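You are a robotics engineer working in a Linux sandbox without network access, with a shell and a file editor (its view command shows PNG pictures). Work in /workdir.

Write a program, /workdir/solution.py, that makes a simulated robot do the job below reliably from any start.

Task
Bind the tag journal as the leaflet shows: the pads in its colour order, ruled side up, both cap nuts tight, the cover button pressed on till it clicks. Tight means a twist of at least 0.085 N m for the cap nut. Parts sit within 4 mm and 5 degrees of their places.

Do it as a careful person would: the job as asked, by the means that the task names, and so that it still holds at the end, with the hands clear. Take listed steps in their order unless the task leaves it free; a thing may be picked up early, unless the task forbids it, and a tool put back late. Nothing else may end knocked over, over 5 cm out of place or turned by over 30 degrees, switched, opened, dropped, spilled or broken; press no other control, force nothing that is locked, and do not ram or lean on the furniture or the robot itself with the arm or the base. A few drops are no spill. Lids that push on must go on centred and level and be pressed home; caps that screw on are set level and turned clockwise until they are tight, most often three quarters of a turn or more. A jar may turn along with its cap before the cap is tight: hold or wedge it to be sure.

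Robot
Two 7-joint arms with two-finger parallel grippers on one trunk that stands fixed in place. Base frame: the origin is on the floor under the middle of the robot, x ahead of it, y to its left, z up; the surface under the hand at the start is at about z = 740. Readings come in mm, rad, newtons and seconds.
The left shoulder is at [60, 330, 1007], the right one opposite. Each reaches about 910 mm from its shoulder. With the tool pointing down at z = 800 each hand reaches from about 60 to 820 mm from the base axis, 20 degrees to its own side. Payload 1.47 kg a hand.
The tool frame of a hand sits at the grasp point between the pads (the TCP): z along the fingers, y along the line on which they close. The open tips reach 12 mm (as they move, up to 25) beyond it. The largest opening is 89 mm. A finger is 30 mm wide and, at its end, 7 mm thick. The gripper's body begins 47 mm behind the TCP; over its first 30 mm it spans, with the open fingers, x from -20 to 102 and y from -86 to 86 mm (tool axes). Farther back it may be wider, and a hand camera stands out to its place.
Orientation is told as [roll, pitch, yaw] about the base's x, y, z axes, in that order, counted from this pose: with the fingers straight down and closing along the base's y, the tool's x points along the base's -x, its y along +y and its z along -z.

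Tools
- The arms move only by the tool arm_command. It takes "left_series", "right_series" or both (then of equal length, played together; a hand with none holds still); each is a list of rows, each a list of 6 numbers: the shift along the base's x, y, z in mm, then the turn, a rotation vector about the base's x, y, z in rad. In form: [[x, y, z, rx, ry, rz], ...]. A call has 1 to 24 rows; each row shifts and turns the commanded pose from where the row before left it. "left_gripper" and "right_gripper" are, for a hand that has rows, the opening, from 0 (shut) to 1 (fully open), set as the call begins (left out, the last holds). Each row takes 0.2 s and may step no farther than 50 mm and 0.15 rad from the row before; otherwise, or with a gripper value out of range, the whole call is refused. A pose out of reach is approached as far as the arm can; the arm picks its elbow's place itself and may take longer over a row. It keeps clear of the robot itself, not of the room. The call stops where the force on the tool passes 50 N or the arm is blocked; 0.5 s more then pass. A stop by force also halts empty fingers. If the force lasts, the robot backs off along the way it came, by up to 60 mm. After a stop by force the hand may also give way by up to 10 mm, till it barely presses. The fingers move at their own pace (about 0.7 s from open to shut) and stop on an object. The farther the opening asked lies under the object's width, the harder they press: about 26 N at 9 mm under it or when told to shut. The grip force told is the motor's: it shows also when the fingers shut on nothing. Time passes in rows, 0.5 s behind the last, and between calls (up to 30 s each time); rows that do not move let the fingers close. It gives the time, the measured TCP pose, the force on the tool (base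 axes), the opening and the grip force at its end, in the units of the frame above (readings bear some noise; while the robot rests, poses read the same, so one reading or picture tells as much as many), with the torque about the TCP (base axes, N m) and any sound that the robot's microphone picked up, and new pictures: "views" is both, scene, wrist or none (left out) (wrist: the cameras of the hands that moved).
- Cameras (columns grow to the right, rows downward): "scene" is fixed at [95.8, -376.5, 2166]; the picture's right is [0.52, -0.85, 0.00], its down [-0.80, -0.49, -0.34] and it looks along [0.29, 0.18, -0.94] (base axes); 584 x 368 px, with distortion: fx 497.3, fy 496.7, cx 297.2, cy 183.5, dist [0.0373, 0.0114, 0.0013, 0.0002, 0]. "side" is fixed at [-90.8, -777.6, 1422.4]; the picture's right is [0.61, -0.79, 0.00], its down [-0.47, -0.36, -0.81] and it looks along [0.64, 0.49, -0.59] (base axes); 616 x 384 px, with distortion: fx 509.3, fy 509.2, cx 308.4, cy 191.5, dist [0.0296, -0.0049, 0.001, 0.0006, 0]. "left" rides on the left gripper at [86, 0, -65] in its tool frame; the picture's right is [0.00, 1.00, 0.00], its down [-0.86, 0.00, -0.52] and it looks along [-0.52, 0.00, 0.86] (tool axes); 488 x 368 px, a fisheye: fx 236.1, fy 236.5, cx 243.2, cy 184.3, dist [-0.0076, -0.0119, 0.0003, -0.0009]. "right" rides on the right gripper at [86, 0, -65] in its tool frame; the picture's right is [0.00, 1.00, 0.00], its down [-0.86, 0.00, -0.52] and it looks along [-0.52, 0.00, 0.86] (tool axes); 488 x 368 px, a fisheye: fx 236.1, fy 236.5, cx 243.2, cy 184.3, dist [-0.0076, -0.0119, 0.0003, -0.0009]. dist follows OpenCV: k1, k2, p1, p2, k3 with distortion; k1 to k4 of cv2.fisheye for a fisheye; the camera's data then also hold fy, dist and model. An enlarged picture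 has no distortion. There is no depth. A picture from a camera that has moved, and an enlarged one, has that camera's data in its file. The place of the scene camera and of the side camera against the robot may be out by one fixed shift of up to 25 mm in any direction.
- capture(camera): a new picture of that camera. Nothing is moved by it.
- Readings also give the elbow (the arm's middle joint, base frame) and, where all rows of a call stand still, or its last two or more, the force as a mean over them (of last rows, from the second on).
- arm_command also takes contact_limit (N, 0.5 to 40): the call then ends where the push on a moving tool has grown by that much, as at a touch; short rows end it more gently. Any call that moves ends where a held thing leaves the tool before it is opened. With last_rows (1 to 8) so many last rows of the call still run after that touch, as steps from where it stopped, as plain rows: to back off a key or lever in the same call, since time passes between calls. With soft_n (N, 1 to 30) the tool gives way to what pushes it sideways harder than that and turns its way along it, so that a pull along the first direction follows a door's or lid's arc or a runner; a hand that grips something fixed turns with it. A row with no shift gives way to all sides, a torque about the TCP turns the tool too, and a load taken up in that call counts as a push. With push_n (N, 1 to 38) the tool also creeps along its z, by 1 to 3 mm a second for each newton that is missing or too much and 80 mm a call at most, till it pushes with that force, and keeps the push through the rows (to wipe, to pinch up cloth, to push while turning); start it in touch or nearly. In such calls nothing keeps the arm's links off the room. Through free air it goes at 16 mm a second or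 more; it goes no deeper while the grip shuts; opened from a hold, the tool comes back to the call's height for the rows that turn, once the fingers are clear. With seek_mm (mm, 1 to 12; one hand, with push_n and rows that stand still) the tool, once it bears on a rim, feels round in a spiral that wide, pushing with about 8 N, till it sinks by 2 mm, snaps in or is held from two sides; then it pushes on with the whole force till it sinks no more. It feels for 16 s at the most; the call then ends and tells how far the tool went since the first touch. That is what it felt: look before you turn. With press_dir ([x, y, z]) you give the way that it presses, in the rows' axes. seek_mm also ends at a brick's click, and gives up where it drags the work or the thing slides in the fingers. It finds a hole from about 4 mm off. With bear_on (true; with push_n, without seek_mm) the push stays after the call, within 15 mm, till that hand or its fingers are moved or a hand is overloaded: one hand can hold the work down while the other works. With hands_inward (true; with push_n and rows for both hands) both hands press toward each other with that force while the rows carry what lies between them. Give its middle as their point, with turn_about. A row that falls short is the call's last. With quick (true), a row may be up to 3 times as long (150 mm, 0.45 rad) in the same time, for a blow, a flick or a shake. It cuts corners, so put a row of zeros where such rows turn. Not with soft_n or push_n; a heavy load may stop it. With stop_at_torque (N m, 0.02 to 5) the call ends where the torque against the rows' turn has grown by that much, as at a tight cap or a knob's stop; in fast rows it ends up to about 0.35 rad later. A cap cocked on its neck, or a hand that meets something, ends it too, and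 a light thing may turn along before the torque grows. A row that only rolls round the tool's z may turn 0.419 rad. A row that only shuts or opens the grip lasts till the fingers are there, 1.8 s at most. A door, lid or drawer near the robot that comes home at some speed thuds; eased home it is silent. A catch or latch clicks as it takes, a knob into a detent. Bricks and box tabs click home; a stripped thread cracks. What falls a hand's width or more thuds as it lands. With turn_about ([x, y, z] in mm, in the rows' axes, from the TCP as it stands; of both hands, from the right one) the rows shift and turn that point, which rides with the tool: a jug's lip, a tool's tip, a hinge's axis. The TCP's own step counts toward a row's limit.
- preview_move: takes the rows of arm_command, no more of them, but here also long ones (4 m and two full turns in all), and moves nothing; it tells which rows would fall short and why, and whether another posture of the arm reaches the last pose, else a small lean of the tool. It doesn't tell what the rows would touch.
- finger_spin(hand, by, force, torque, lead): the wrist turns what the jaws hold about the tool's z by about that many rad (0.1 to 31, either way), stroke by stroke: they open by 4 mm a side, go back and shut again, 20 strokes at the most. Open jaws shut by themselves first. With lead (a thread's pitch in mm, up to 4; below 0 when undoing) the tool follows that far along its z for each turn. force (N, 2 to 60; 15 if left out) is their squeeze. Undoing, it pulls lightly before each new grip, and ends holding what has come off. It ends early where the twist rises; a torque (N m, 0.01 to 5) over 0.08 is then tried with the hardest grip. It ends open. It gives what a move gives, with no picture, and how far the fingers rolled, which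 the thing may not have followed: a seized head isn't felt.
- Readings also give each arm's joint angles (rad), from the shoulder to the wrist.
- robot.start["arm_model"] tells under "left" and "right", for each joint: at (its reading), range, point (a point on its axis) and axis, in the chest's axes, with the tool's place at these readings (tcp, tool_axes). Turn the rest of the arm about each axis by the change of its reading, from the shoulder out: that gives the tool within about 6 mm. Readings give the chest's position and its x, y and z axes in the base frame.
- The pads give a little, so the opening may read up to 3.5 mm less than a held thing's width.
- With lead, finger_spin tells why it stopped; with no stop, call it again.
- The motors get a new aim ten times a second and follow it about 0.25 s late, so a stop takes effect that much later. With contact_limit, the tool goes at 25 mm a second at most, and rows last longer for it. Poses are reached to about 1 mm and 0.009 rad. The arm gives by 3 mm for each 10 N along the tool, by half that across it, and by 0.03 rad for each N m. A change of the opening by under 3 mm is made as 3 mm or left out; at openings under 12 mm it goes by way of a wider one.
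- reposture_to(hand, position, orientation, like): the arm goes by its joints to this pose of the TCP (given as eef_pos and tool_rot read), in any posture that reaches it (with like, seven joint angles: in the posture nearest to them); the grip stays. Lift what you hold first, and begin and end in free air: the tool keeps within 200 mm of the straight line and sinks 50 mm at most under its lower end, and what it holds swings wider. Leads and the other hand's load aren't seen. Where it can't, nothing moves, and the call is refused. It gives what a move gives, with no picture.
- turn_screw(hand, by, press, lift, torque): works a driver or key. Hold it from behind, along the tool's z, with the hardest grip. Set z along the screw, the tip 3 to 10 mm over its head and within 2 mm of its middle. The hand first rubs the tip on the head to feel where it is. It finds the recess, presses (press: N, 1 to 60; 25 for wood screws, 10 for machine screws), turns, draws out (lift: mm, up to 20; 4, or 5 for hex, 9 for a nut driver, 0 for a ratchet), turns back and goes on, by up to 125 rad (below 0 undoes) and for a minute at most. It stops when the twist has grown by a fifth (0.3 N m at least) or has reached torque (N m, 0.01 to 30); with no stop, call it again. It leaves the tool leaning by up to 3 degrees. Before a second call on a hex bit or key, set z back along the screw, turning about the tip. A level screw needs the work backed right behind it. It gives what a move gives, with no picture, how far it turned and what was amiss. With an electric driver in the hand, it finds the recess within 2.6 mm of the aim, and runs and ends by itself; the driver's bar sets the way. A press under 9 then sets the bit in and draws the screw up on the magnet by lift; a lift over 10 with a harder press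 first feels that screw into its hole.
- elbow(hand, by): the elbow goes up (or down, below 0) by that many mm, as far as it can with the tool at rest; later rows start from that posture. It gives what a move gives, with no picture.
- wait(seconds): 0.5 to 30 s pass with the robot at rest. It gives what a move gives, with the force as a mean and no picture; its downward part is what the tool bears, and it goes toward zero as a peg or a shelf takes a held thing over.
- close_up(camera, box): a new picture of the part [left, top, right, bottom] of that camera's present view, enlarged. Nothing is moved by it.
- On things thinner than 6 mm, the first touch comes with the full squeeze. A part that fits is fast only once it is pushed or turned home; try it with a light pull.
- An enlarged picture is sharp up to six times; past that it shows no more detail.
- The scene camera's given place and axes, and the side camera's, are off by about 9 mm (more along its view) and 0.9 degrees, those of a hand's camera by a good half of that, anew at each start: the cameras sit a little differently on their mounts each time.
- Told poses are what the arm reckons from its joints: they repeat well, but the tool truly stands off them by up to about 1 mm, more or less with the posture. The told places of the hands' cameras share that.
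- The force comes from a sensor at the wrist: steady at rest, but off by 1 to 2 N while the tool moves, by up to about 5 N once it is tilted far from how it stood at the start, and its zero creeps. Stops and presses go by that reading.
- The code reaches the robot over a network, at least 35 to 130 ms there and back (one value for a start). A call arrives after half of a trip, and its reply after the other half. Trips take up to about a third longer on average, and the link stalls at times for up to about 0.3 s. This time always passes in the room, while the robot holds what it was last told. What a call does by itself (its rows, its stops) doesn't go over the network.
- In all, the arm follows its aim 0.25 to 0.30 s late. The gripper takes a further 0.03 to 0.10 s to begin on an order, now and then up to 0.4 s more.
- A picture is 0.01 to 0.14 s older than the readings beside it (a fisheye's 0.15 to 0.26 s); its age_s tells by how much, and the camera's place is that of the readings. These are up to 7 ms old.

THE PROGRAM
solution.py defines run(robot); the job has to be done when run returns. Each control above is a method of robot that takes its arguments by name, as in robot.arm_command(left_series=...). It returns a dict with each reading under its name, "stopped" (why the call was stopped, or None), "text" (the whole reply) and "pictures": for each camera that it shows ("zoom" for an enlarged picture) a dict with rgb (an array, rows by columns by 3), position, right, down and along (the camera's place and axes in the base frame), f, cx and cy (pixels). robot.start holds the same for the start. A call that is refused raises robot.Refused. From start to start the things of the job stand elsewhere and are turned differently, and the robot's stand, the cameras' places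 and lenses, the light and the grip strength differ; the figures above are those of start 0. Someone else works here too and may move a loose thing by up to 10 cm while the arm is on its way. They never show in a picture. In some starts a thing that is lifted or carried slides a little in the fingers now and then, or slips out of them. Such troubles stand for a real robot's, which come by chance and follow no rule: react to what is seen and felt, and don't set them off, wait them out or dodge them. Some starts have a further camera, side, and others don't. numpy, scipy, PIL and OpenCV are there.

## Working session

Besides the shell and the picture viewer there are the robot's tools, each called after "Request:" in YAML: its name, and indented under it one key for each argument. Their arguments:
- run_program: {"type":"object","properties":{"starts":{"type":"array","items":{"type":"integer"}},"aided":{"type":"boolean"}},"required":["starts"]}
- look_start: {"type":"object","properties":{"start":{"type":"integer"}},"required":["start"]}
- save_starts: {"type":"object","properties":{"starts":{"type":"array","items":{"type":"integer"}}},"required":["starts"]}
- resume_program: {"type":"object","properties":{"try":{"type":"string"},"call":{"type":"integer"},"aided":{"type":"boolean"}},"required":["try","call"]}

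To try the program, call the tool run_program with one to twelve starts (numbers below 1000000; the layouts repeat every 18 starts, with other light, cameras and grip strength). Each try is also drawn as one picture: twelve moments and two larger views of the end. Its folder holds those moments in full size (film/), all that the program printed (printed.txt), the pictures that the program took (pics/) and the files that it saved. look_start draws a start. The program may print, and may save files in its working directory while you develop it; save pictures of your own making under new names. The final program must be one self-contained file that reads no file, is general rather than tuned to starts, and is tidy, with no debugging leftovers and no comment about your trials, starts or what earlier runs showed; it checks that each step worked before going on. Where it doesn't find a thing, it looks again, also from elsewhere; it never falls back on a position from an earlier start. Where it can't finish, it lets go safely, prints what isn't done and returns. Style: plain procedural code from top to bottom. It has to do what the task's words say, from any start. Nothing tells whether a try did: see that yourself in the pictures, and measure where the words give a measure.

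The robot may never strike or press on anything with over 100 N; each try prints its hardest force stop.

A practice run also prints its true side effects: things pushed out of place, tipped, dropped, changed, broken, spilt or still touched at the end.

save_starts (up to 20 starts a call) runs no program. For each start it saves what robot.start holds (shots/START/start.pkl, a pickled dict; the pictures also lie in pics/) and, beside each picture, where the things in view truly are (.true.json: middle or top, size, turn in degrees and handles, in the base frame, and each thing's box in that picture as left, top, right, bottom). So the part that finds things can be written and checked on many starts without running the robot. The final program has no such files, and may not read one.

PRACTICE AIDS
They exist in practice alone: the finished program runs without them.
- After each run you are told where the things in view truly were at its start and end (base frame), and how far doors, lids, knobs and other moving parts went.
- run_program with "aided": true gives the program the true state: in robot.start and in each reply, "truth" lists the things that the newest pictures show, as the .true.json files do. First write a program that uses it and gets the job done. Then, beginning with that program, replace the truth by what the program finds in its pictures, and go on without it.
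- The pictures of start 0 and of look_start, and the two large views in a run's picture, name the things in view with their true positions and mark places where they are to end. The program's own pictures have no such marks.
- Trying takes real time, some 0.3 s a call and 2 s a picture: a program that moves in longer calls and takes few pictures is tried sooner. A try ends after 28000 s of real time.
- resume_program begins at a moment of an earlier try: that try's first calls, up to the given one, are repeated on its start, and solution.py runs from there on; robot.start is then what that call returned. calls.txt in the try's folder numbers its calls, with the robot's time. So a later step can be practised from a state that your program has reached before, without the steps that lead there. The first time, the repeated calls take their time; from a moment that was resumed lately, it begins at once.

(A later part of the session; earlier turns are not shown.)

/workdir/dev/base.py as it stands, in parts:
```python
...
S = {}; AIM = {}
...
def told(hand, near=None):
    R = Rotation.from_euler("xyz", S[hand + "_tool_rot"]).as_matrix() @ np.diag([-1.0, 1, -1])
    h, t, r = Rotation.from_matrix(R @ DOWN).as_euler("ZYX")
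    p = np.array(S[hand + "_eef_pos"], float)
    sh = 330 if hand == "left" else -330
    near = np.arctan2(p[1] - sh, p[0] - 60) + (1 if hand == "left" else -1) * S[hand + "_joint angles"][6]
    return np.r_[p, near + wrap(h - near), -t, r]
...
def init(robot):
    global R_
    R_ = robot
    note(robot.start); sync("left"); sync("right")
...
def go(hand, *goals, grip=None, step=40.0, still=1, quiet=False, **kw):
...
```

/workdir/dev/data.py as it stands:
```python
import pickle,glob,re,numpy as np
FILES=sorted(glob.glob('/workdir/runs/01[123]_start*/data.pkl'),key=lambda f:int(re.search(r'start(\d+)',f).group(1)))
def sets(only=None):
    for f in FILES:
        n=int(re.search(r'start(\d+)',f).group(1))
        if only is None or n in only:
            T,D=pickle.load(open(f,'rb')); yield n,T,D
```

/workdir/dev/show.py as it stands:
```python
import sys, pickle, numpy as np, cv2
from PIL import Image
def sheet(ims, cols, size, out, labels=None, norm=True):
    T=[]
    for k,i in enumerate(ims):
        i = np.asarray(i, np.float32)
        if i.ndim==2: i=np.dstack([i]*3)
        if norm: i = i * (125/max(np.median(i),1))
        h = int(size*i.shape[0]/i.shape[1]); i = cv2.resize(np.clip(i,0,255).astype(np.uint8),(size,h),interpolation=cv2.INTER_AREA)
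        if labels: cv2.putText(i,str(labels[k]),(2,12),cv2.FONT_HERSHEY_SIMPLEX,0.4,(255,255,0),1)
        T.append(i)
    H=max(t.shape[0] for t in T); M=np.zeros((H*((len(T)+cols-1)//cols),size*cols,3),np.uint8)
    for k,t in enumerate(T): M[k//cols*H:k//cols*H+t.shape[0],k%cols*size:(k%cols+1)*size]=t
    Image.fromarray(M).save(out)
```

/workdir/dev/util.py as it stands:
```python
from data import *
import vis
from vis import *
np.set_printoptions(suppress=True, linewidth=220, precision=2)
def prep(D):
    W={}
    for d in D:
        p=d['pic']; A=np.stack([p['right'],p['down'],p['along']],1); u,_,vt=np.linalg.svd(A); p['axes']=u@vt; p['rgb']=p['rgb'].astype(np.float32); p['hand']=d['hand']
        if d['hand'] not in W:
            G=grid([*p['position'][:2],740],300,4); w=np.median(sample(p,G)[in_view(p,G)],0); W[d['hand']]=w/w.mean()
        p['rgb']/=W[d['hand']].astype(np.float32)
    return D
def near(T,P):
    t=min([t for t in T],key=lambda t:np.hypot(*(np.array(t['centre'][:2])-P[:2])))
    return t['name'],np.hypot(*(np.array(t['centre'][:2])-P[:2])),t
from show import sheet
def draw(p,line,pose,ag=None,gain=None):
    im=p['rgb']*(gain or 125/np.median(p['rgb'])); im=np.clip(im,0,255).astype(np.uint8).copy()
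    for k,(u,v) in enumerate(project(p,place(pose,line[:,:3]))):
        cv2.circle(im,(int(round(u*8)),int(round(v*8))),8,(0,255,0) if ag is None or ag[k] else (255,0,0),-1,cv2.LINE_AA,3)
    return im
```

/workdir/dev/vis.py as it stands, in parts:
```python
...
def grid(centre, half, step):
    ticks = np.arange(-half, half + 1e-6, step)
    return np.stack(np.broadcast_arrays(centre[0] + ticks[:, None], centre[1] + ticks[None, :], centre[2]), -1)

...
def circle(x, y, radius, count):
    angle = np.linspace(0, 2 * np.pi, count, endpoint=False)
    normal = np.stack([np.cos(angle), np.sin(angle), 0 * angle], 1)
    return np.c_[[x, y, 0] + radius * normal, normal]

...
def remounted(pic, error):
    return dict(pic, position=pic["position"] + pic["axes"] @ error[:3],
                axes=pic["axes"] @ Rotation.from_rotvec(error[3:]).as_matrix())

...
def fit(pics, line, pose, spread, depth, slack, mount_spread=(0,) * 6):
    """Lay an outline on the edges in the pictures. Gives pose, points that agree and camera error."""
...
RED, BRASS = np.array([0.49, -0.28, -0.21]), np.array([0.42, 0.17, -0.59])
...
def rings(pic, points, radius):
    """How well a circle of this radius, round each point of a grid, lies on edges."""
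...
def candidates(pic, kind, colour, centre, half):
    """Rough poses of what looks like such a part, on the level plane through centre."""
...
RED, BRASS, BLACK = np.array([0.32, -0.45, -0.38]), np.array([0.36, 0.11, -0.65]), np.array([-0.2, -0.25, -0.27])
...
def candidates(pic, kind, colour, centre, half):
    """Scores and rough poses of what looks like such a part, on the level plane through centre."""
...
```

View /workdir/tmp/m.png

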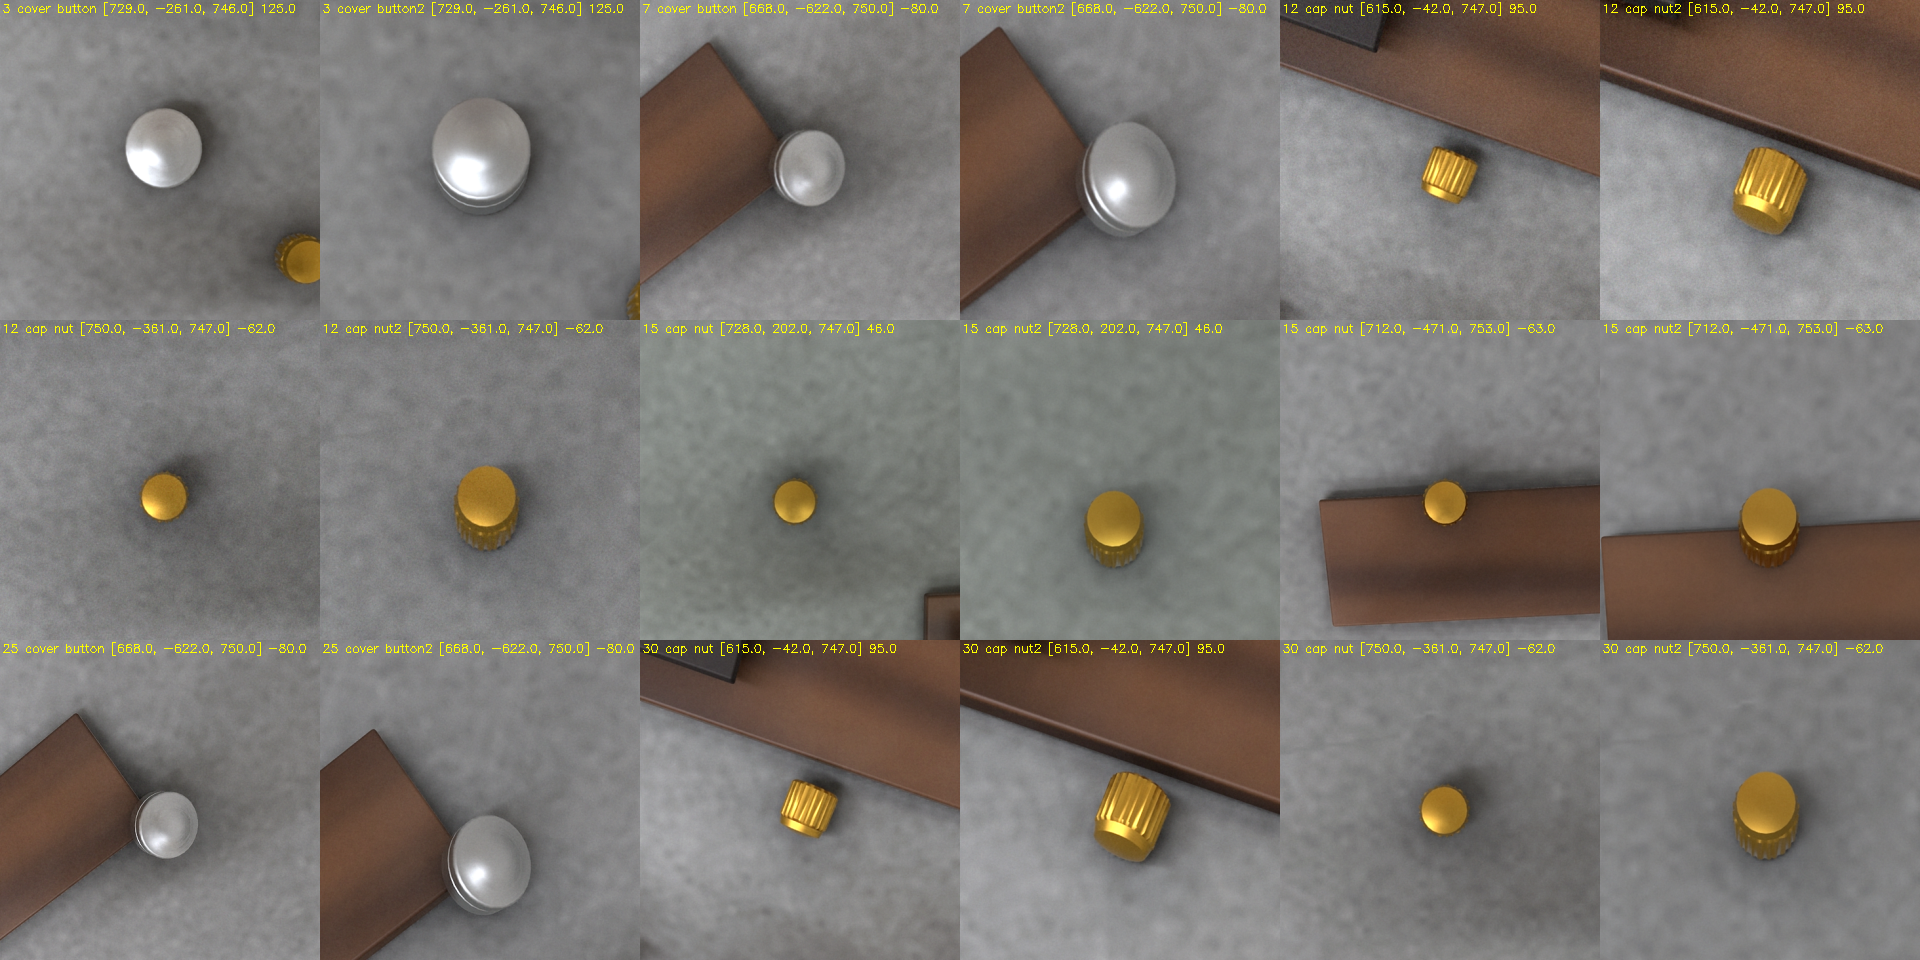

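View /workdir/tmp/m2.png

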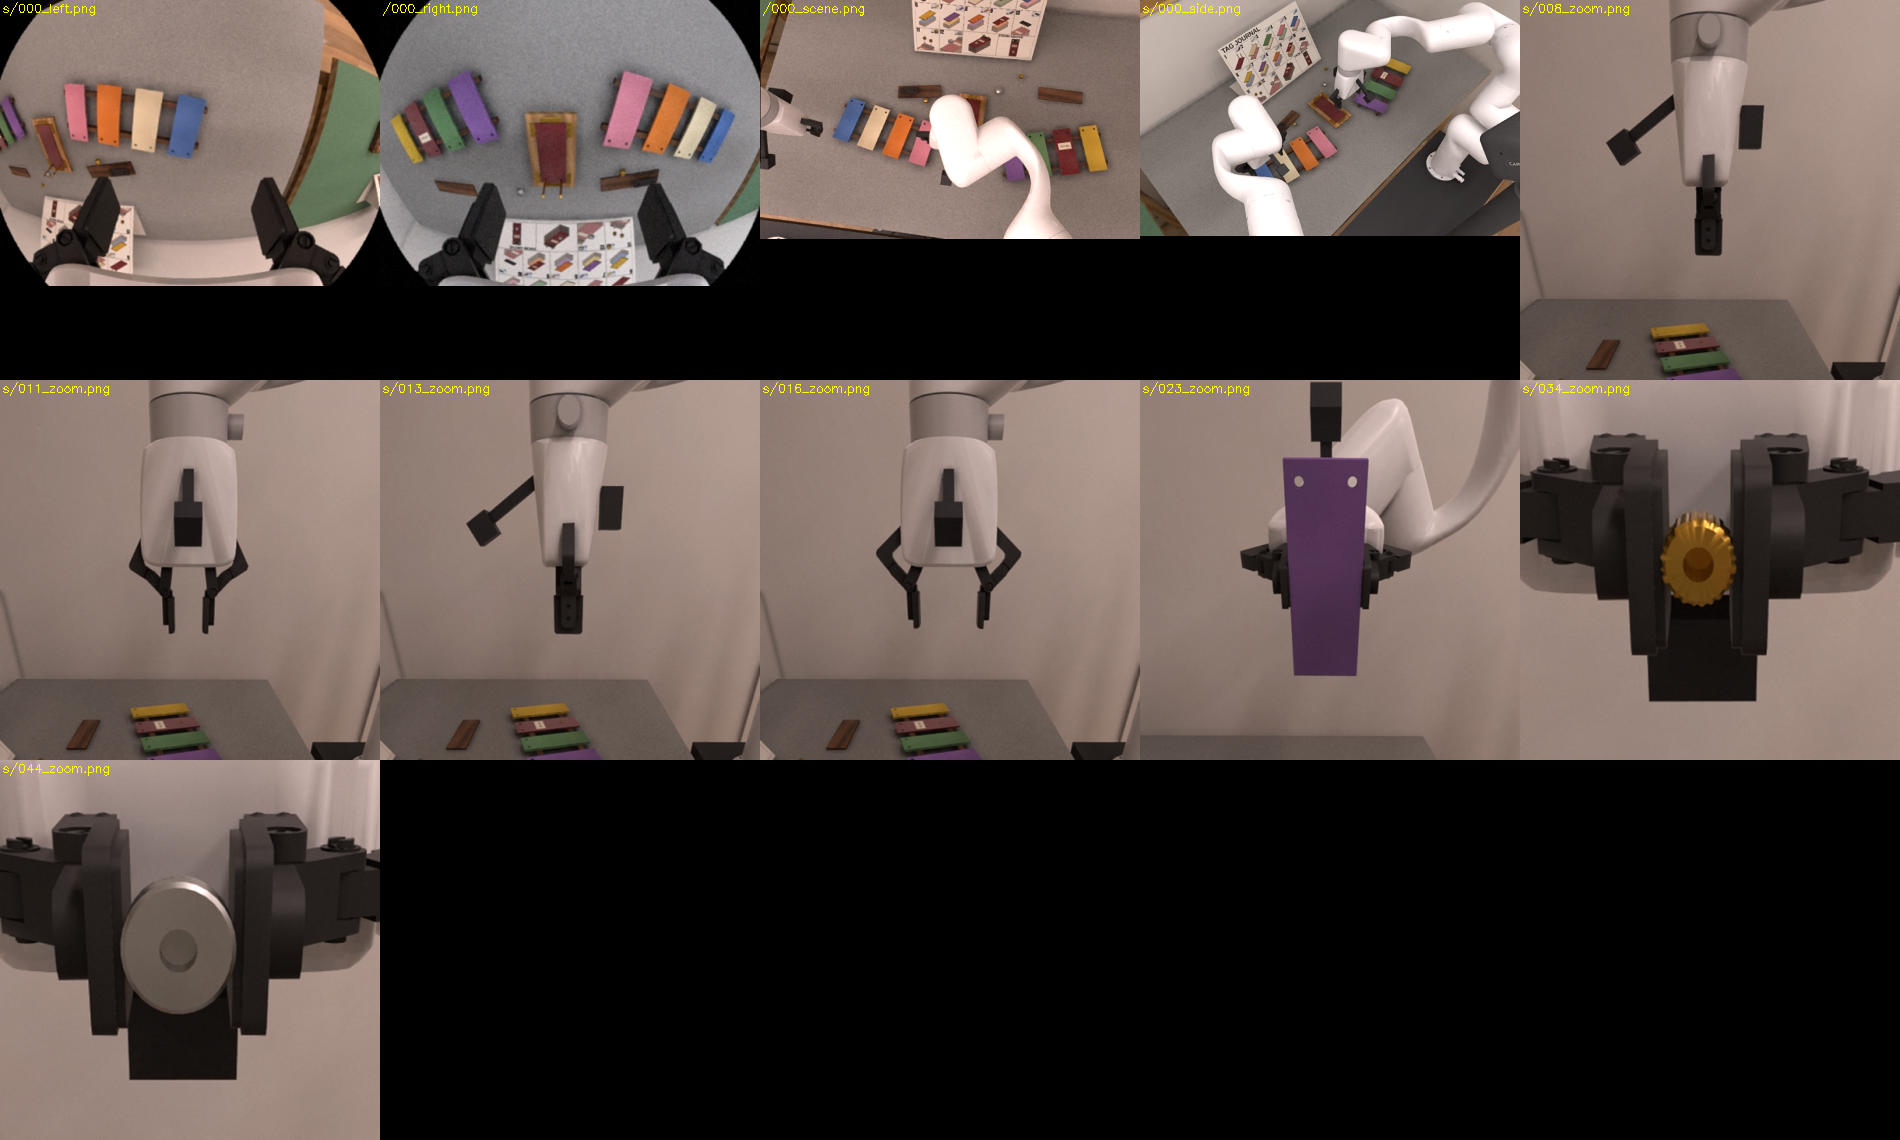

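```bash
cd /workdir/dev; cat > t15.py <<'E'
from util import *
import pickle
CAL=pickle.load(open('../tmp/CAL.pkl','rb'))
O={};ims=[];lab=[]
for n,T,D in sets():
    prep(D)
    for i,d in enumerate(D):
        if d['tag'] not in('cap nut','cover button'): continue
        t=d['thing']; kind='nut' if d['tag']=='cap nut' else 'button'
        pics=[remounted(e['pic'],CAL[n,d['hand']]) for e in D[i:i+2]]
        if np.hypot(*(pics[0]['position'][:2]-t['centre'][:2]))>30: continue
        cs=candidates(pics[0],kind,BRASS,[*t['centre'][:2],750],30)
        if not cs: print('none',n,t); continue
        s,q=max(cs,key=lambda c:c[0])
        r={'nut':6.2,'button':10.7}[kind]; line=circle(0,0,r,60)
        q[2]=t['foot_top_z'][1]-(0 if kind=='nut' else 2)
        q,ag,_=fit(pics[:1],line,q,[5,5,0,0,0,0],0,3)
        g1=fit.grow
        # height from second view
        zs=np.arange(746,775,0.5); ray=q[:3]-pics[0]['position']
        sc=[]
        for z in zs:
            P=pics[0]['position']+ray*(z-pics[0]['position'][2])/ray[2]
            sc.append(rings(pics[1],grid(P,14,0.25),r)[56,56])
        z=zs[np.argmax(sc)]; q[:3]=pics[0]['position']+ray*(z-pics[0]['position'][2])/ray[2]
        q,ag,_=fit(pics,line,q,[5,5,5,0,.3,.3],0,1)
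        o=np.r_[s,q[:2]-t['centre'][:2],q[2]-t['foot_top_z'][1],q[4:],ag.mean(1),fit.grow,g1]
        if t.get('tilt',0)>5 or ag.mean()<0.7: print(n,kind,t.get('tilt'),o)
        else: O.setdefault(kind,[]).append(o)
        if t.get('tilt',0)>5 or ag.mean()<0.7 or n<2: ims+= [draw(p,line,q,a) for p,a in zip(pics,ag)]
for k in O: print(k,len(O[k])); print(np.percentile(O[k],[0,10,50,90,100],axis=0))
sheet(ims[:24],6,320,'../tmp/m.png',norm=False)
E
python3 t15.py
```

```text
3 button 0 [ 0.72  0.09 -0.2  -3.93  0.    0.01  0.62  0.72  0.07  0.06]
5 nut 0 [ 0.79  1.24  0.91 -0.29  0.01  0.01  0.35  0.97 -0.01  0.03]
5 nut 0 [ 0.8   1.12  1.19  0.   -0.01 -0.01  0.27  0.97  0.02  0.  ]
5 button 0 [ 0.74  0.91  0.98 -1.1  -0.04 -0.03  0.28  0.98  0.07  0.03]
7 button 26 [  0.64   0.67   0.26 -10.01   0.2    0.11   0.68   0.75   0.16  -0.27]
11 nut 0 [ 0.76 -0.06 -1.31 -1.46 -0.01 -0.01  0.28  1.    0.04 -0.01]
11 nut 0 [ 0.85  0.65 -0.82 -1.8  -0.09 -0.1   1.    0.3   0.08 -0.02]
11 button 0 [ 0.76  0.28 -1.01 -3.02 -0.01 -0.04  0.48  0.78  0.01  0.02]
12 nut 90 [ 0.73  2.   -1.2  -4.7   0.3   0.09  0.47  0.47  0.05  0.02]
12 button 0 [ 0.72  1.3  -0.14 -2.61 -0.01  0.04  0.68  0.67  0.01  0.04]
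15 nut 0 [ 0.83  0.53  0.12 -0.44  0.01 -0.    0.33  1.    0.01  0.03]
16 button 0 [ 0.8   0.5  -0.08 -3.46  0.01  0.02  0.4   0.72  0.01  0.09]
25 button 26 [  0.65  -0.12   2.26 -11.33   0.17   0.14   0.8    0.78   0.16  -0.29]
30 nut 90 [ 0.67  1.13  0.49 -5.16  0.45 -0.37  0.58  0.58 -0.04 -0.18]
94 nut 0 [ 0.82  0.3   2.05 -1.74  0.01 -0.    0.22  1.    0.09  0.12]
94 nut 0 [ 0.85  0.55  2.03 -2.17  0.   -0.02  0.22  0.98  0.1   0.1 ]
94 button 0 [ 0.76  1.07  0.36 -3.57  0.01  0.12  0.48  0.8   0.08  0.21]
103 nut 0 [ 0.77 -0.53  1.32  0.04 -0.   -0.01  0.25  0.97 -0.02 -0.04]
nut 40
[[ 0.66 -1.94 -1.09 -3.91 -0.03 -0.02  0.42  0.57 -0.   -0.02]
 [ 0.71 -0.91 -0.6  -1.87 -0.02 -0.01  0.97  0.97  0.01 -0.01]
 [ 0.78  0.02  0.08 -1.07 -0.01 -0.    1.    1.    0.04  0.01]
 [ 0.8   0.75  0.91 -0.05 -0.    0.01  1.    1.    0.06  0.04]
 [ 0.87  1.21  1.56  0.41  0.01  0.05  1.    1.    0.12  0.05]]
button 17
[[ 0.69 -1.04 -1.05 -5.11 -0.04 -0.04  0.83  0.83  0.07  0.01]
 [ 0.7  -0.41 -0.54 -4.48 -0.04 -0.03  0.84  0.85  0.1   0.01]
 [ 0.74  0.11  0.05 -3.48 -0.03 -0.02  0.97  0.97  0.14  0.04]
 [ 0.77  0.74  0.91 -2.86 -0.02 -0.    1.    1.    0.17  0.06]
 [ 0.81  0.95  1.29 -2.66 -0.02  0.01  1.    1.    0.22  0.08]]
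```

View /workdir/tmp/m.png

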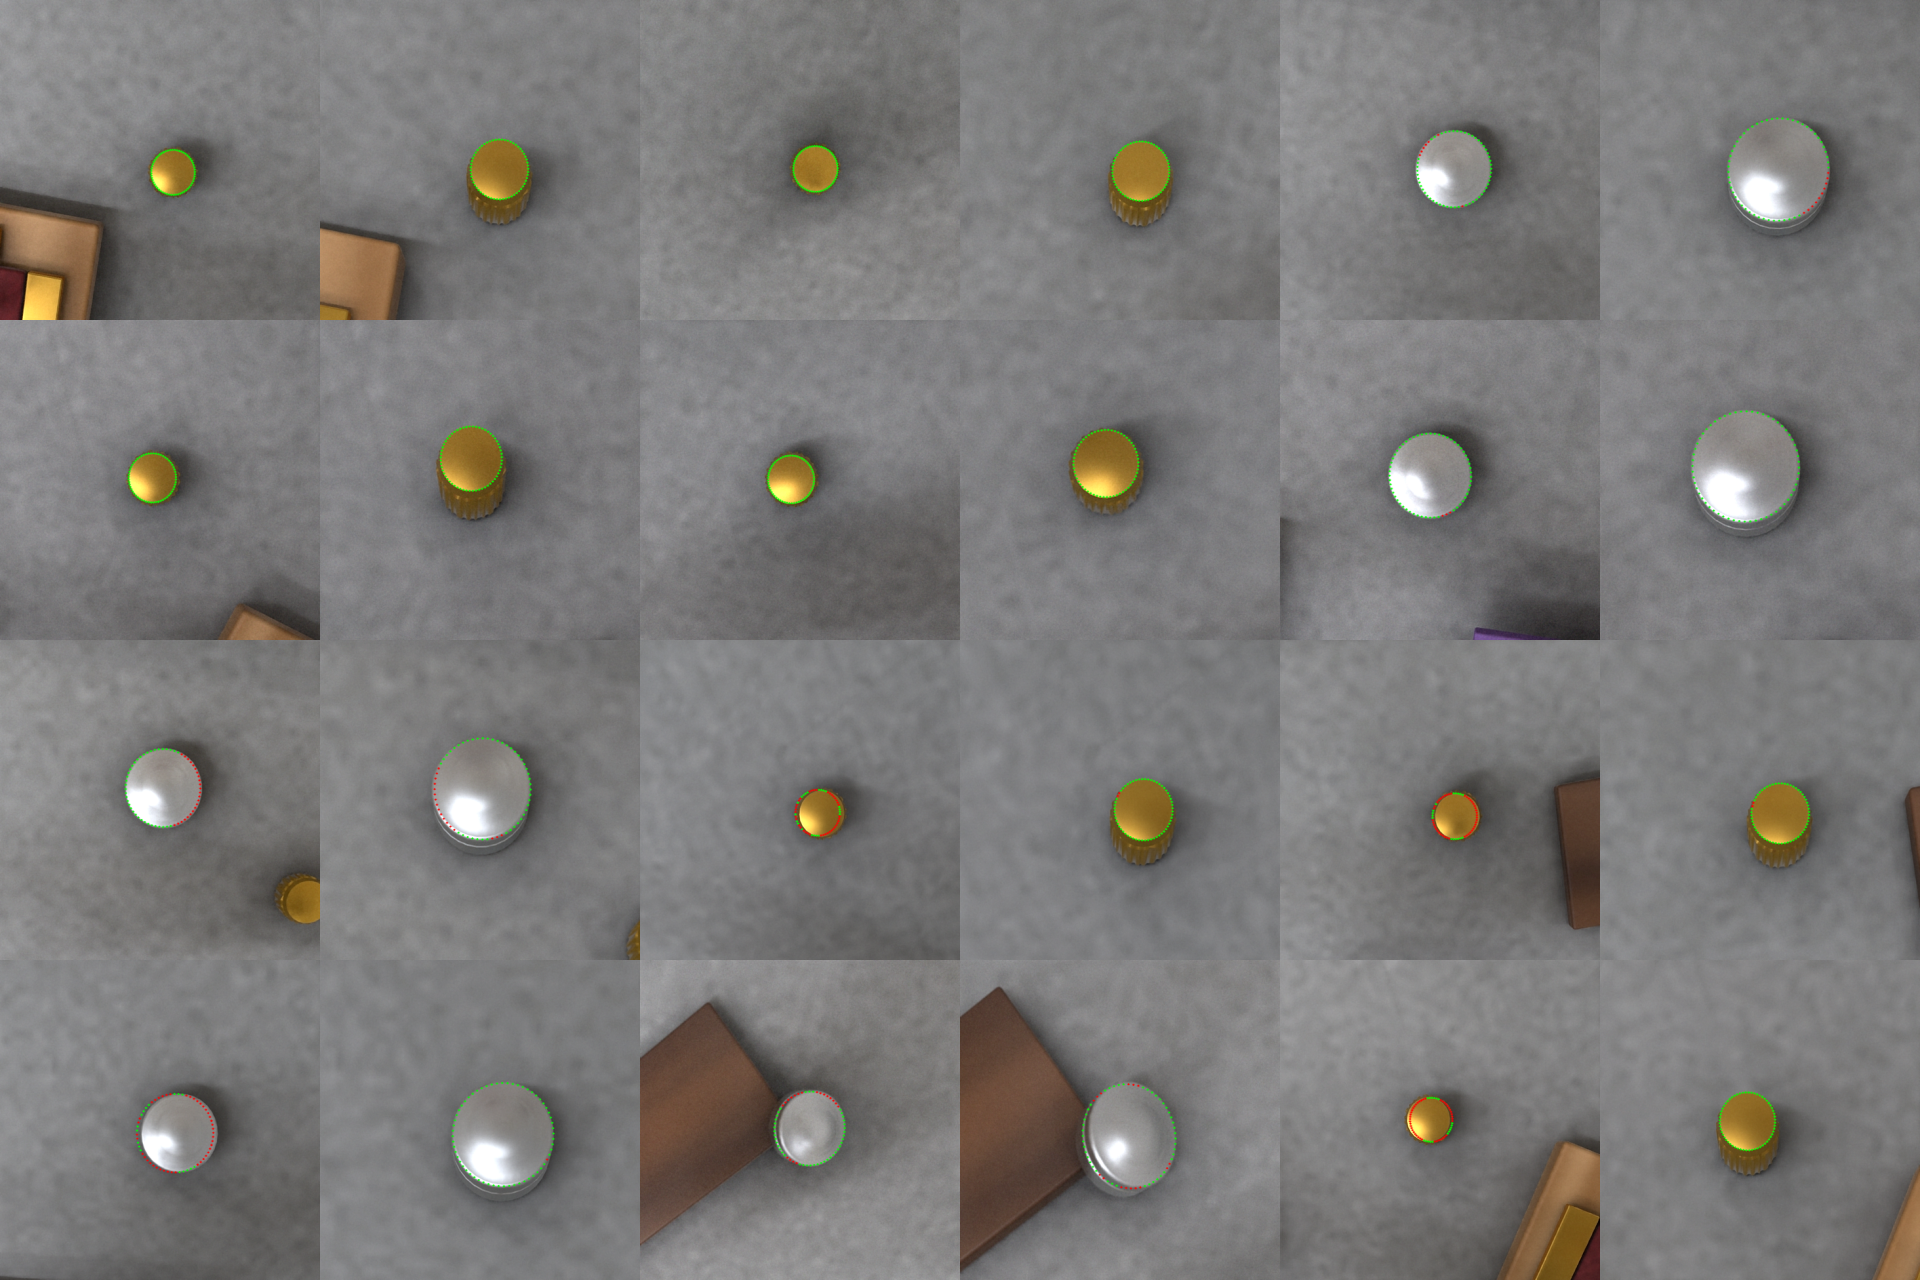

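```bash
cd /workdir; cut -c1-420 runs/010_start3/printed.txt | sed -n 14,62p; cd dev; cat > t16.py <<'E'
from util import *
for n,T,D in sets([2]):
    for d in D[-12:]: print(d['hand'],d['tag'],d['told'],d['thing']['centre'])
import pickle
s=pickle.load(open('../shots/0/start.pkl','rb')); print([ (j['range']) for j in s['arm_model']['right']['joints']] if 'joints' in s['arm_model']['right'] else s['arm_model']['right']); print({k:v for k,v in s['pictures']['right'].items() if k!='rgb'}); print(s.keys())
E
python3 t16.py
```

```text
right at [ 700.5   -305.3    768.9      0.001   -0.      -0.002] err [-0.003  0.254  0.05   0.    -0.    -0.001] F [0.3, 0.0, -0.2] w 14.1 24.2 t 214.3
right at [ 625.8   -218.2    846.4      0.001   -0.      -0.002] err [-0.488 -0.202 -0.3    0.001 -0.    -0.002] F [0.2, -0.2, -0.5] w 14.1 24.4 t 217.8
STOPPED stopped in row 5 (right hand): the force on the tool changed by as much as was asked; the commanded pose now lies on the row's line, as far along as the tool got
right at [ 625.9   -218.1    840.2      0.002   -0.      -0.002] err [-0.144 -0.001  5.65   0.001  0.    -0.001] F [0.5, 0.0, 0.4] w 14.1 24.6 t 219.4
   >> ['time_s: 219.4', 'right_wrist_force: [0.5, 0.0, 0.4]', 'right_wrist_torque: [0.02, 0.08, 0.01]', 'right_width: 14.1', 'right_grip_force: 24.6', "stopped in row 5 (right hand): the force on the tool changed by as much as was asked; the commanded pose now lies on the row's line, as far along as the tool got"]
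nut bottom 811.5
   >> ['time_s: 258.0', 'right_wrist_force: [0.0, -0.1, 0.2]', 'right_mean force: [-0.03, -0.19, 0.09]', 'right_wrist_torque: [0.02, 0.0, 0.01]', 'right_width: 21.9', 'right_grip_force: 0.1', 'fingers rolled: 12.008', 'strokes: 5']
[ 627.2        -217.9         838.1          -2.57959265   -0.011        -0.002     ]
   >> ['time_s: 305.3', 'right_wrist_force: [0.0, 0.1, 0.0]', 'right_mean force: [0.13, -0.02, 0.1]', 'right_wrist_torque: [-0.01, 0.0, 0.01]', 'right_width: 21.9', 'right_grip_force: 0.1', 'fingers rolled: 12.008', 'strokes: 5']
[ 626.7        -217.2         837.           -2.01559265   -0.019         0.004     ]
   >> ['time_s: 351.5', 'right_wrist_force: [-0.1, 0.2, 0.1]', 'right_mean force: [0.07, 0.24, 0.06]', 'right_wrist_torque: [-0.02, 0.0, 0.0]', 'right_width: 21.9', 'right_grip_force: 0.0', 'fingers rolled: 12.008', 'strokes: 5']
[ 626.4        -217.4         834.8          -1.45359265   -0.017         0.028     ]
   >> ['time_s: 368.4', 'right_wrist_force: [0.0, 0.1, 0.1]', 'right_mean force: [0.12, 0.13, 0.16]', 'right_wrist_torque: [0.0, 0.01, 0.01]', 'right_width: 21.9', 'right_grip_force: 0.1', 'fingers rolled: 1.536', 'strokes: 3', 'stopped: the twist at the wrist rose to the torque asked for']
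[ 626.4        -218.7         834.9          -2.55859265   -0.029        -0.002     ]
right at [ 626.7   -217.8    870.1      0.002   -0.       0.003] err [ 0.35   0.8    0.1    0.002 -0.     0.003] F [0.5, 0.1, 0.2] w 21.9 0.1 t 374.1
right at [ 645.5   -121.9    788.1     -0.002    0.196   -0.003] err [-0.254  0.1   -0.11  -0.002 -0.004 -0.003] F [0.0, -0.3, 0.0] w 33.9 0.1 t 377.5
circle [ 715.96161832 -121.70524611  749.        ] 6.815508974441062 0.6111111111111112 0.7144553
right at [ 715.8   -122.3    768.5     -0.002    0.003   -0.004] err [-0.162 -0.595 -0.2   -0.002  0.003 -0.004] F [0.3, 0.4, 0.0] w 33.9 0.2 t 380.1
right at [ 715.8   -122.3    768.7     -0.002    0.003   -0.004] err [-0.081 -0.297  0.1   -0.001  0.001 -0.002] F [0.3, 0.2, -0.3] w 14.1 20.4 t 381.5
right at [ 627.2   -182.     846.6     -0.001    0.002    0.007] err [-0.22   0.044 -0.1   -0.001  0.002  0.007] F [0.3, 0.2, 0.0] w 14.1 20.5 t 385.2
STOPPED stopped in row 5 (right hand): the force on the tool changed by as much as was asked; the commanded pose now lies on the row's line, as far along as the tool got
right at [ 627.1   -181.9    842.8     -0.001   -0.       0.005] err [-0.21   0.122  8.15  -0.    -0.001  0.001] F [-0.2, 0.2, 0.0] w 14.1 21.2 t 386.7
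   >> ['time_s: 386.7', 'right_wrist_force: [-0.2, 0.2, 0.0]', 'right_wrist_torque: [-0.03, 0.08, 0.01]', 'right_width: 14.1', 'right_grip_force: 21.2', "stopped in row 5 (right hand): the force on the tool changed by as much as was asked; the commanded pose now lies on the row's line, as far along as the tool got"]
nut bottom 814.0999999999999
   >> ['time_s: 425.6', 'right_wrist_force: [0.3, 0.1, 0.1]', 'right_mean force: [0.21, 0.22, 0.2]', 'right_wrist_torque: [-0.01, 0.05, 0.02]', 'right_width: 21.9', 'right_grip_force: 0.0', 'fingers rolled: 12.008', 'strokes: 5']
[ 627.7        -182.          841.1          -2.57759265   -0.005        -0.007     ]
   >> ['time_s: 473.6', 'right_wrist_force: [-0.1, 0.3, -0.1]', 'right_mean force: [0.03, 0.18, -0.16]', 'right_wrist_torque: [-0.03, -0.01, 0.02]', 'right_width: 21.9', 'right_grip_force: 0.0', 'fingers rolled: 12.008', 'strokes: 5']
[ 627.9        -181.4         838.8          -2.01559265   -0.007        -0.004     ]
   >> ['time_s: 520.1', 'right_wrist_force: [-0.2, -0.1, -0.3]', 'right_mean force: [-0.16, -0.03, -0.41]', 'right_wrist_torque: [0.03, -0.03, 0.01]', 'right_width: 21.9', 'right_grip_force: 0.0', 'fingers rolled: 12.008', 'strokes: 5']
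[ 627.2        -181.1         837.           -1.46259265   -0.016         0.012     ]
   >> ['time_s: 552.7', 'right_wrist_force: [-0.7, 0.3, -0.2]', 'right_mean force: [-0.53, 0.28, -0.14]', 'right_wrist_torque: [-0.03, -0.09, 0.01]', 'right_width: 21.9', 'right_grip_force: 0.1', 'fingers rolled: 4.765', 'strokes: 5', 'stopped: the twist at the wrist rose to the torque asked for']
[ 627.9        -181.6         836.2          -0.22359265    0.002         0.018     ]
right at [ 628.4   -182.     870.2      0.002   -0.       0.   ] err [ 0.1   -0.15   0.15   0.002 -0.     0.   ] F [-0.2, 0.4, -0.4] w 21.9 0.1 t 555.1
right at [ 679.8   -209.4    786.      -0.8      0.204    0.   ] err [ 0.438  0.491 -0.21   0.     0.004  0.   ] F [-0.4, 0.3, -0.3] w 42.0 0.0 t 559.5
circle [ 728.69533405 -261.13956876  747.        ] 10.931751139972755 0.8888888888888888 0.93876266
right at [ 728.3   -261.8    767.4     -1.301   -0.002    0.002] err [-0.395 -0.66  -0.3   -0.001 -0.002  0.002] F [-0.3, 0.2, -0.2] w 42.0 0.1 t 562.1
right at [ 728.3   -261.7    767.4     -1.301   -0.002    0.002] err [-0.198 -0.23  -0.15  -0.    -0.001  0.001] F [-0.3, 0.3, -0.3] w 21.9 25.2 t 563.4
right at [ 529.5   -199.3    836.8     -0.002   -0.007   -0.   ] err [ 0.153 -0.021  0.1   -0.002 -0.007 -0.   ] F [-0.5, 0.2, -0.4] w 21.9 25.4 t 568.2
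STOPPED stopped in row 6 (right hand): the force on the tool changed by as much as was asked; the commanded pose now lies on the row's line, as far along as the tool got
right at [ 530.5   -199.2    830.6     -0.002   -0.005    0.   ] err [ 1.077  0.09   5.85  -0.001 -0.002  0.   ] F [-0.5, 0.2, 0.3] w 21.9 24.8 t 569.9
   >> ['time_s: 569.9', 'right_wrist_force: [-0.5, 0.2, 0.3]', 'right_wrist_torque: [-0.04, -0.01, 0.01]', 'right_width: 21.9', 'right_grip_force: 24.8', "stopped in row 6 (right hand): the force on the tool changed by as much as was asked; the commanded pose now lies on the row's line, as far along as the tool got"]
button bottom 802.9
   >> ['time_s: 571.7', 'right_wrist_force: [-0.8, 0.4, 5.5]', 'right_mean force: [-0.99, 0.58, 5.05]', 'right_wrist_torque: [0.02, 0.01, 0.01]', 'right_width: 21.9', 'right_grip_force: 24.9']
button bottom 802.6999999999999
   >> ['time_s: 573.5', 'right_wrist_force: [-3.5, -0.1, 10.7]', 'right_mean force: [-3.23, 0.05, 9.97]', 'right_wrist_torque: [-0.03, 0.0, 0.04]', 'right_width: 21.9', 'right_grip_force: 24.8', 'heard: snap']
button bottom 800.4
   >> ['time_s: 575.3', 'right_wrist_force: [-3.9, -1.1, 16.5]', 'right_mean force: [-4.66, -1.17, 15.93]', 'right_wrist_torque: [-0.08, 0.16, -0.02]', 'right_width: 21.9', 'right_grip_force: 25.1']
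button bottom 799.0999999999999
   >> ['time_s: 577.1', 'right_wrist_force: [-8.5, -1.8, 24.3]', 'right_mean force: [-8.04, -1.9, 23.98]', 'right_wrist_torque: [-0.14, 0.18, -0.11]', 'right_width: 21.9', 'right_grip_force: 25.1']
right cal [ 545.7  -151.    932.7    -0.37    0.3     0.  ] [551.0, -172.0, 757.0]
right paper pad [ 536.7  -131.5   931.2    -0.34    0.3     0.  ] [521.0, 2.0, 757.0]
right paper pad [ 538.9  -706.3   930.5    -0.      0.31    0.  ] [563.0, -687.0, 757.0]
right cover board [ 496.8  -619.    897.2     0.13    0.3     0.  ] [539.0, -602.0, 758.0]
right binding strip [606.6  -26.4  896.4    0.19   0.3   -0.  ] [667.0, 38.0, 756.0]
right cap nut [605.4  -26.5  905.2    0.19   0.3    0.  ] [759.0, -255.0, 747.0]
right cap nut2 [604.6 -27.  912.6   0.2   0.3   0. ] [759.0, -255.0, 747.0]
right cap nut [603.5 -27.  921.2   0.2   0.3   0. ] [807.0, -626.0, 747.0]
right cap nut2 [601.5  -26.9  929.9    0.21   0.31   0.  ] [807.0, -626.0, 747.0]
right cover button [ 600.7  -130.7   871.1     0.15    0.23    0.03] [713.0, -418.0, 746.0]
right cover button2 [ 576.5  -263.4   841.6     0.02    0.41   -0.01] [713.0, -418.0, 746.0]
right back board [ 539.8  -230.1   877.3     0.07    0.28   -0.  ] [615.0, -300.0, 783.0]
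{'at': [0.97023, -0.17994, -0.45029, 1.97781, -0.07976, 1.32628, -2.59618], 'range': [[-3.05433, 3.05433], [-2.02458, 2.05949], [-3.05433, 3.05433], [-0.05236, 3.15905], [-3.05433, 3.05433], [-1.65806, 3.10669], [-3.05433, 3.05433]], 'point': [[60.0, -330.0, 0.0], [60.0, -330.0, 0.0], [30.4, -373.3, 288.3], [75.5, -347.8, 296.7], [378.8, -170.9, 289.0], [378.8, -170.9, 289.0], [443.7, -131.4, 192.0]], 'axis': [[0.0, 0.0, 1.0], [-0.825, 0.5651, 0.0], [-0.1012, -0.1477, 0.9838], [-0.5008, 0.8621, 0.0779], [0.8295, 0.5037, -0.2415], [-0.5189, 0.8548, 0.0007], [0.0002, 0.0009, -1.0]], 'slides': [False, False, False, False, False, False, False], 'tcp': [443.8, -131.3, 42.2], 'tool_axes': [[-1.0, -0.0002, -0.0002], [-0.0002, 1.0, 0.0009], [0.0002, 0.0009, -1.0]]}
{'position': array([ 357.6, -131.2, 1112.8]), 'right': array([0., 1., 0.]), 'down': array([ 0.86, -0.  ,  0.52]), 'along': array([ 0.52,  0.  , -0.86]), 'f': 236.1, 'cx': 243.2, 'cy': 184.3, 'fy': 236.5, 'dist': array([-0.01, -0.01,  0.  , -0.  ]), 'model': 'fisheye', 'age_s': 0.238}
dict_keys(['stopped', 'text', 'time_s', 'left_eef_pos', 'left_tool_rot', 'left_wrist_force', 'left_wrist_torque', 'left_width', 'left_grip_force', 'left_joint angles', 'left_elbow', 'right_eef_pos', 'right_tool_rot', 'right_wrist_force', 'right_wrist_torque', 'right_width', 'right_grip_force', 'right_joint angles', 'right_elbow', 'chest position', 'chest axes', 'pictures', 'arm_model'])
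```

```bash
cd /workdir; cat runs/012_start2/printed.txt | cut -c1-400 | head -20; tail -28 runs/012_start2/calls.txt | cut -c1-260; grep -l STOPPED runs/01[123]*/printed.txt
```

```text
33 74.0 s arm_command
34 76.3 s arm_command
35 76.4 s close_up
36 77.6 s arm_command
37 77.6 s close_up
38 78.6 s arm_command
39 78.7 s close_up
40 82.8 s arm_command
41 82.9 s close_up
42 85.6 s arm_command
43 85.6 s close_up
44 89.9 s arm_command
45 89.9 s close_up
46 90.7 s arm_command
47 90.8 s close_up
48 91.6 s arm_command
49 91.6 s close_up
50 92.4 s arm_command
51 92.5 s close_up
52 93.2 s arm_command
53 93.3 s close_up
54 95.9 s arm_command
55 95.9 s close_up
56 98.7 s arm_command
57 98.8 s close_up
58 101.1 s arm_command
59 101.2 s close_up
60 104.4 s arm_command
```

```bash
cd /workdir; cat > dev/e10.py <<'E'
def run(robot):
    init(robot); H="right"
    print(robot.start["text"][-900:])
    r=go(H, AIM[H]+[0,0,20,0,0,0], [700,-255,900,0.1,0.3,0]); print(r["text"][-700:])
    print(robot.preview_move(right_series=[[0,0,30,0,0,0],[50,-100,0,0,0,0]])["text"])
E
cat dev/base.py dev/e10.py > solution.py
```

```text
(no output)
```

Request:
resume_program:
  try: "runs/012_start2"
  call: 44

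```text
start 2: the program ran to its end; ended at 91 s after 2 calls; force stops 0; side effects: none; picture: runs/015_start2/film.png
truly, at the start (base frame, mm): paper pad middle [521.0, 2.0, 757.0], turned -83.0 degrees; paper pad middle [516.0, -517.0, 757.0], turned -75.0 degrees; paper pad middle [551.0, -172.0, 757.0], turned -80.0 degrees; paper pad middle [508.0, 89.0, 757.0], turned -83.0 degrees; paper pad middle [563.0, -687.0, 757.0], turned -75.0 degrees; paper pad middle [495.0, -432.0, 757.0], turned -73.0 degrees; paper pad middle [534.0, -85.0, 757.0], turned -83.0 degrees; cover board middle [539.0, -602.0, 758.0], turned -75.0 degrees; binding strip middle [667.0, 38.0, 756.0], turned -75.0 degrees; cap nut middle [759.0, -255.0, 747.0], turned -98.0 degrees; cap nut middle [807.0, -626.0, 747.0], turned -116.0 degrees; cover button middle [713.0, -418.0, 746.0], turned 145.0 degrees; back board middle [615.0, -300.0, 783.0], turned -90.0 degrees; paper rest middle [526.0, -42.0, 747.0], turned -81.0 degrees; paper rest middle [525.0, -560.0, 747.0], turned -75.0 degrees; fittings board middle [676.0, 4.0, 747.0], turned -75.0 degrees
truly, at the end (base frame, mm): paper pad middle [521.0, 2.0, 757.0], turned -83.0 degrees; paper pad middle [516.0, -517.0, 757.0], turned -75.0 degrees; paper pad middle [551.0, -172.0, 757.0], turned -80.0 degrees; paper pad middle [508.0, 89.0, 757.0], turned -83.0 degrees; paper pad middle [563.0, -687.0, 757.0], turned -75.0 degrees; paper pad middle [495.0, -432.0, 757.0], turned -73.0 degrees; paper pad middle [534.0, -85.0, 757.0], turned -83.0 degrees; cover board middle [539.0, -602.0, 758.0], turned -75.0 degrees; binding strip middle [667.0, 38.0, 756.0], turned -75.0 degrees; cap nut middle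 [759.0, -255.0, 747.0], turned -98.0 degrees; cap nut middle [807.0, -626.0, 747.0], turned -116.0 degrees; cover button middle [713.0, -418.0, 746.0], turned 145.0 degrees; paper rest middle [526.0, -42.0, 747.0], turned -81.0 degrees; fittings board middle [676.0, 4.0, 747.0], turned -75.0 degrees; back board middle [615.0, -300.0, 783.0], turned -90.0 degrees; leaflet middle [888.0, -218.0, 873.0], turned -88.0 degrees
_eef_pos: [379.1, 539.5, 1019.3]
left_tool_rot: [0.002, 0.003, -3.14]
left_wrist_force: [0.2, 0.3, 0.1]
left_wrist_torque: [-0.04, 0.03, 0.0]
left_width: 88.8
left_grip_force: 0.1
left_joint angles: [-2.351, 0.812, 2.133, 2.171, -0.661, 1.497, 0.017]
left_elbow: [-44.0, 499.0, 1229.0]
right_eef_pos: [606.6, -26.1, 896.2]
right_tool_rot: [0.0, 0.304, -2.951]
right_wrist_force: [0.2, 0.1, -0.4]
right_wrist_torque: [0.0, -0.01, 0.0]
right_width: 88.8
right_grip_force: 0.1
right_joint angles: [0.873, 1.375, -1.709, 0.752, -1.58, -1.504, 3.056]
right_elbow: [283.9, -143.9, 1070.9]
right hand out of reach, approached as far as the arm can: row 17 (row 17: joint 7 at its end (1 is at the shoulder); short by 10.0 mm and 0.0 rad)
right joints allow a turn about the tool's z of: [0.0, -6.109]
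chest position: [0.0, -0.1, 1006.8]
chest axes: [[1.0, 0.0001, 0.0], [-0.0001, 1.0, 0.0], [0.0, 0.0, 1.0]]
right at [ 6.049e+02 -2.540e+01  9.061e+02  2.010e-01  3.060e-01  0.000e+00] err [-9.510e+01  2.296e+02  6.100e+00  1.010e-01  6.000e-03  0.000e+00] F [0.4, -0.3, -0.5] w 88.8 0.1 t 90.7
es: [-2.349, 0.812, 2.133, 2.171, -0.661, 1.497, 0.017]
left_elbow: [-44.0, 499.0, 1229.0]
right_eef_pos: [604.9, -25.4, 906.1]
right_tool_rot: [0.0, 0.306, -2.941]
right_wrist_force: [0.4, -0.3, -0.5]
right_wrist_torque: [0.02, 0.03, 0.01]
right_width: 88.8
right_grip_force: 0.1
right_joint angles: [0.862, 1.358, -1.71, 0.724, -1.587, -1.518, 3.061]
right_elbow: [285.2, -146.9, 1075.9]
right hand out of reach, approached as far as the arm can: row 1 (row 1: joint 7 at its end (1 is at the shoulder); short by 11.0 mm and 0.017 rad)
right joints allow a turn about the tool's z of: [0.0, -6.109]
chest position: [0.0, -0.1, 1006.8]
chest axes: [[1.0, 0.0, 0.0], [0.0, 1.0, 0.0], [0.0, 0.0, 1.0]]
right hand would fall short: row 1, 2 (row 1: joint 7 at its end (1 is at the shoulder); short by 21.0 mm and 0.0 rad; another posture of the arm reaches the last pose)
```

```bash
cd /workdir; cat > dev/e10.py <<'E'
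def run(robot):
    init(robot); H="right"; np.set_printoptions(suppress=True,precision=2,linewidth=200)
    def J(): print(told(H).round(1)[:5], np.array(S[H+"_joint angles"]), S[H+"_elbow"], S["time_s"])
    J()
    for g,n in (([537,-131,931,-.34,.3,0],1),([539,-706,931,0,.3,0],4),([497,-619,897,.13,.3,0],1),([606,-26,897,.19,.3,0],6)):
        a=AIM[H].copy()
        for k in range(n):
            go(H,a+(np.array(g)-a)*(k+1)/n,quiet=True,still=0); J()
E
cat dev/base.py dev/e10.py > solution.py; sed -n 20,36p runs/012_start2/calls.txt
```

```text
20 41.2 s close_up
21 45.4 s arm_command
22 45.5 s close_up
23 50.9 s arm_command
24 52.5 s arm_command
25 52.5 s close_up
26 57.1 s arm_command
27 57.1 s close_up
28 60.5 s arm_command
29 64.9 s arm_command
30 64.9 s close_up
31 69.1 s arm_command
32 69.2 s close_up
33 74.0 s arm_command
34 76.3 s arm_command
35 76.4 s close_up
36 77.6 s arm_command
```

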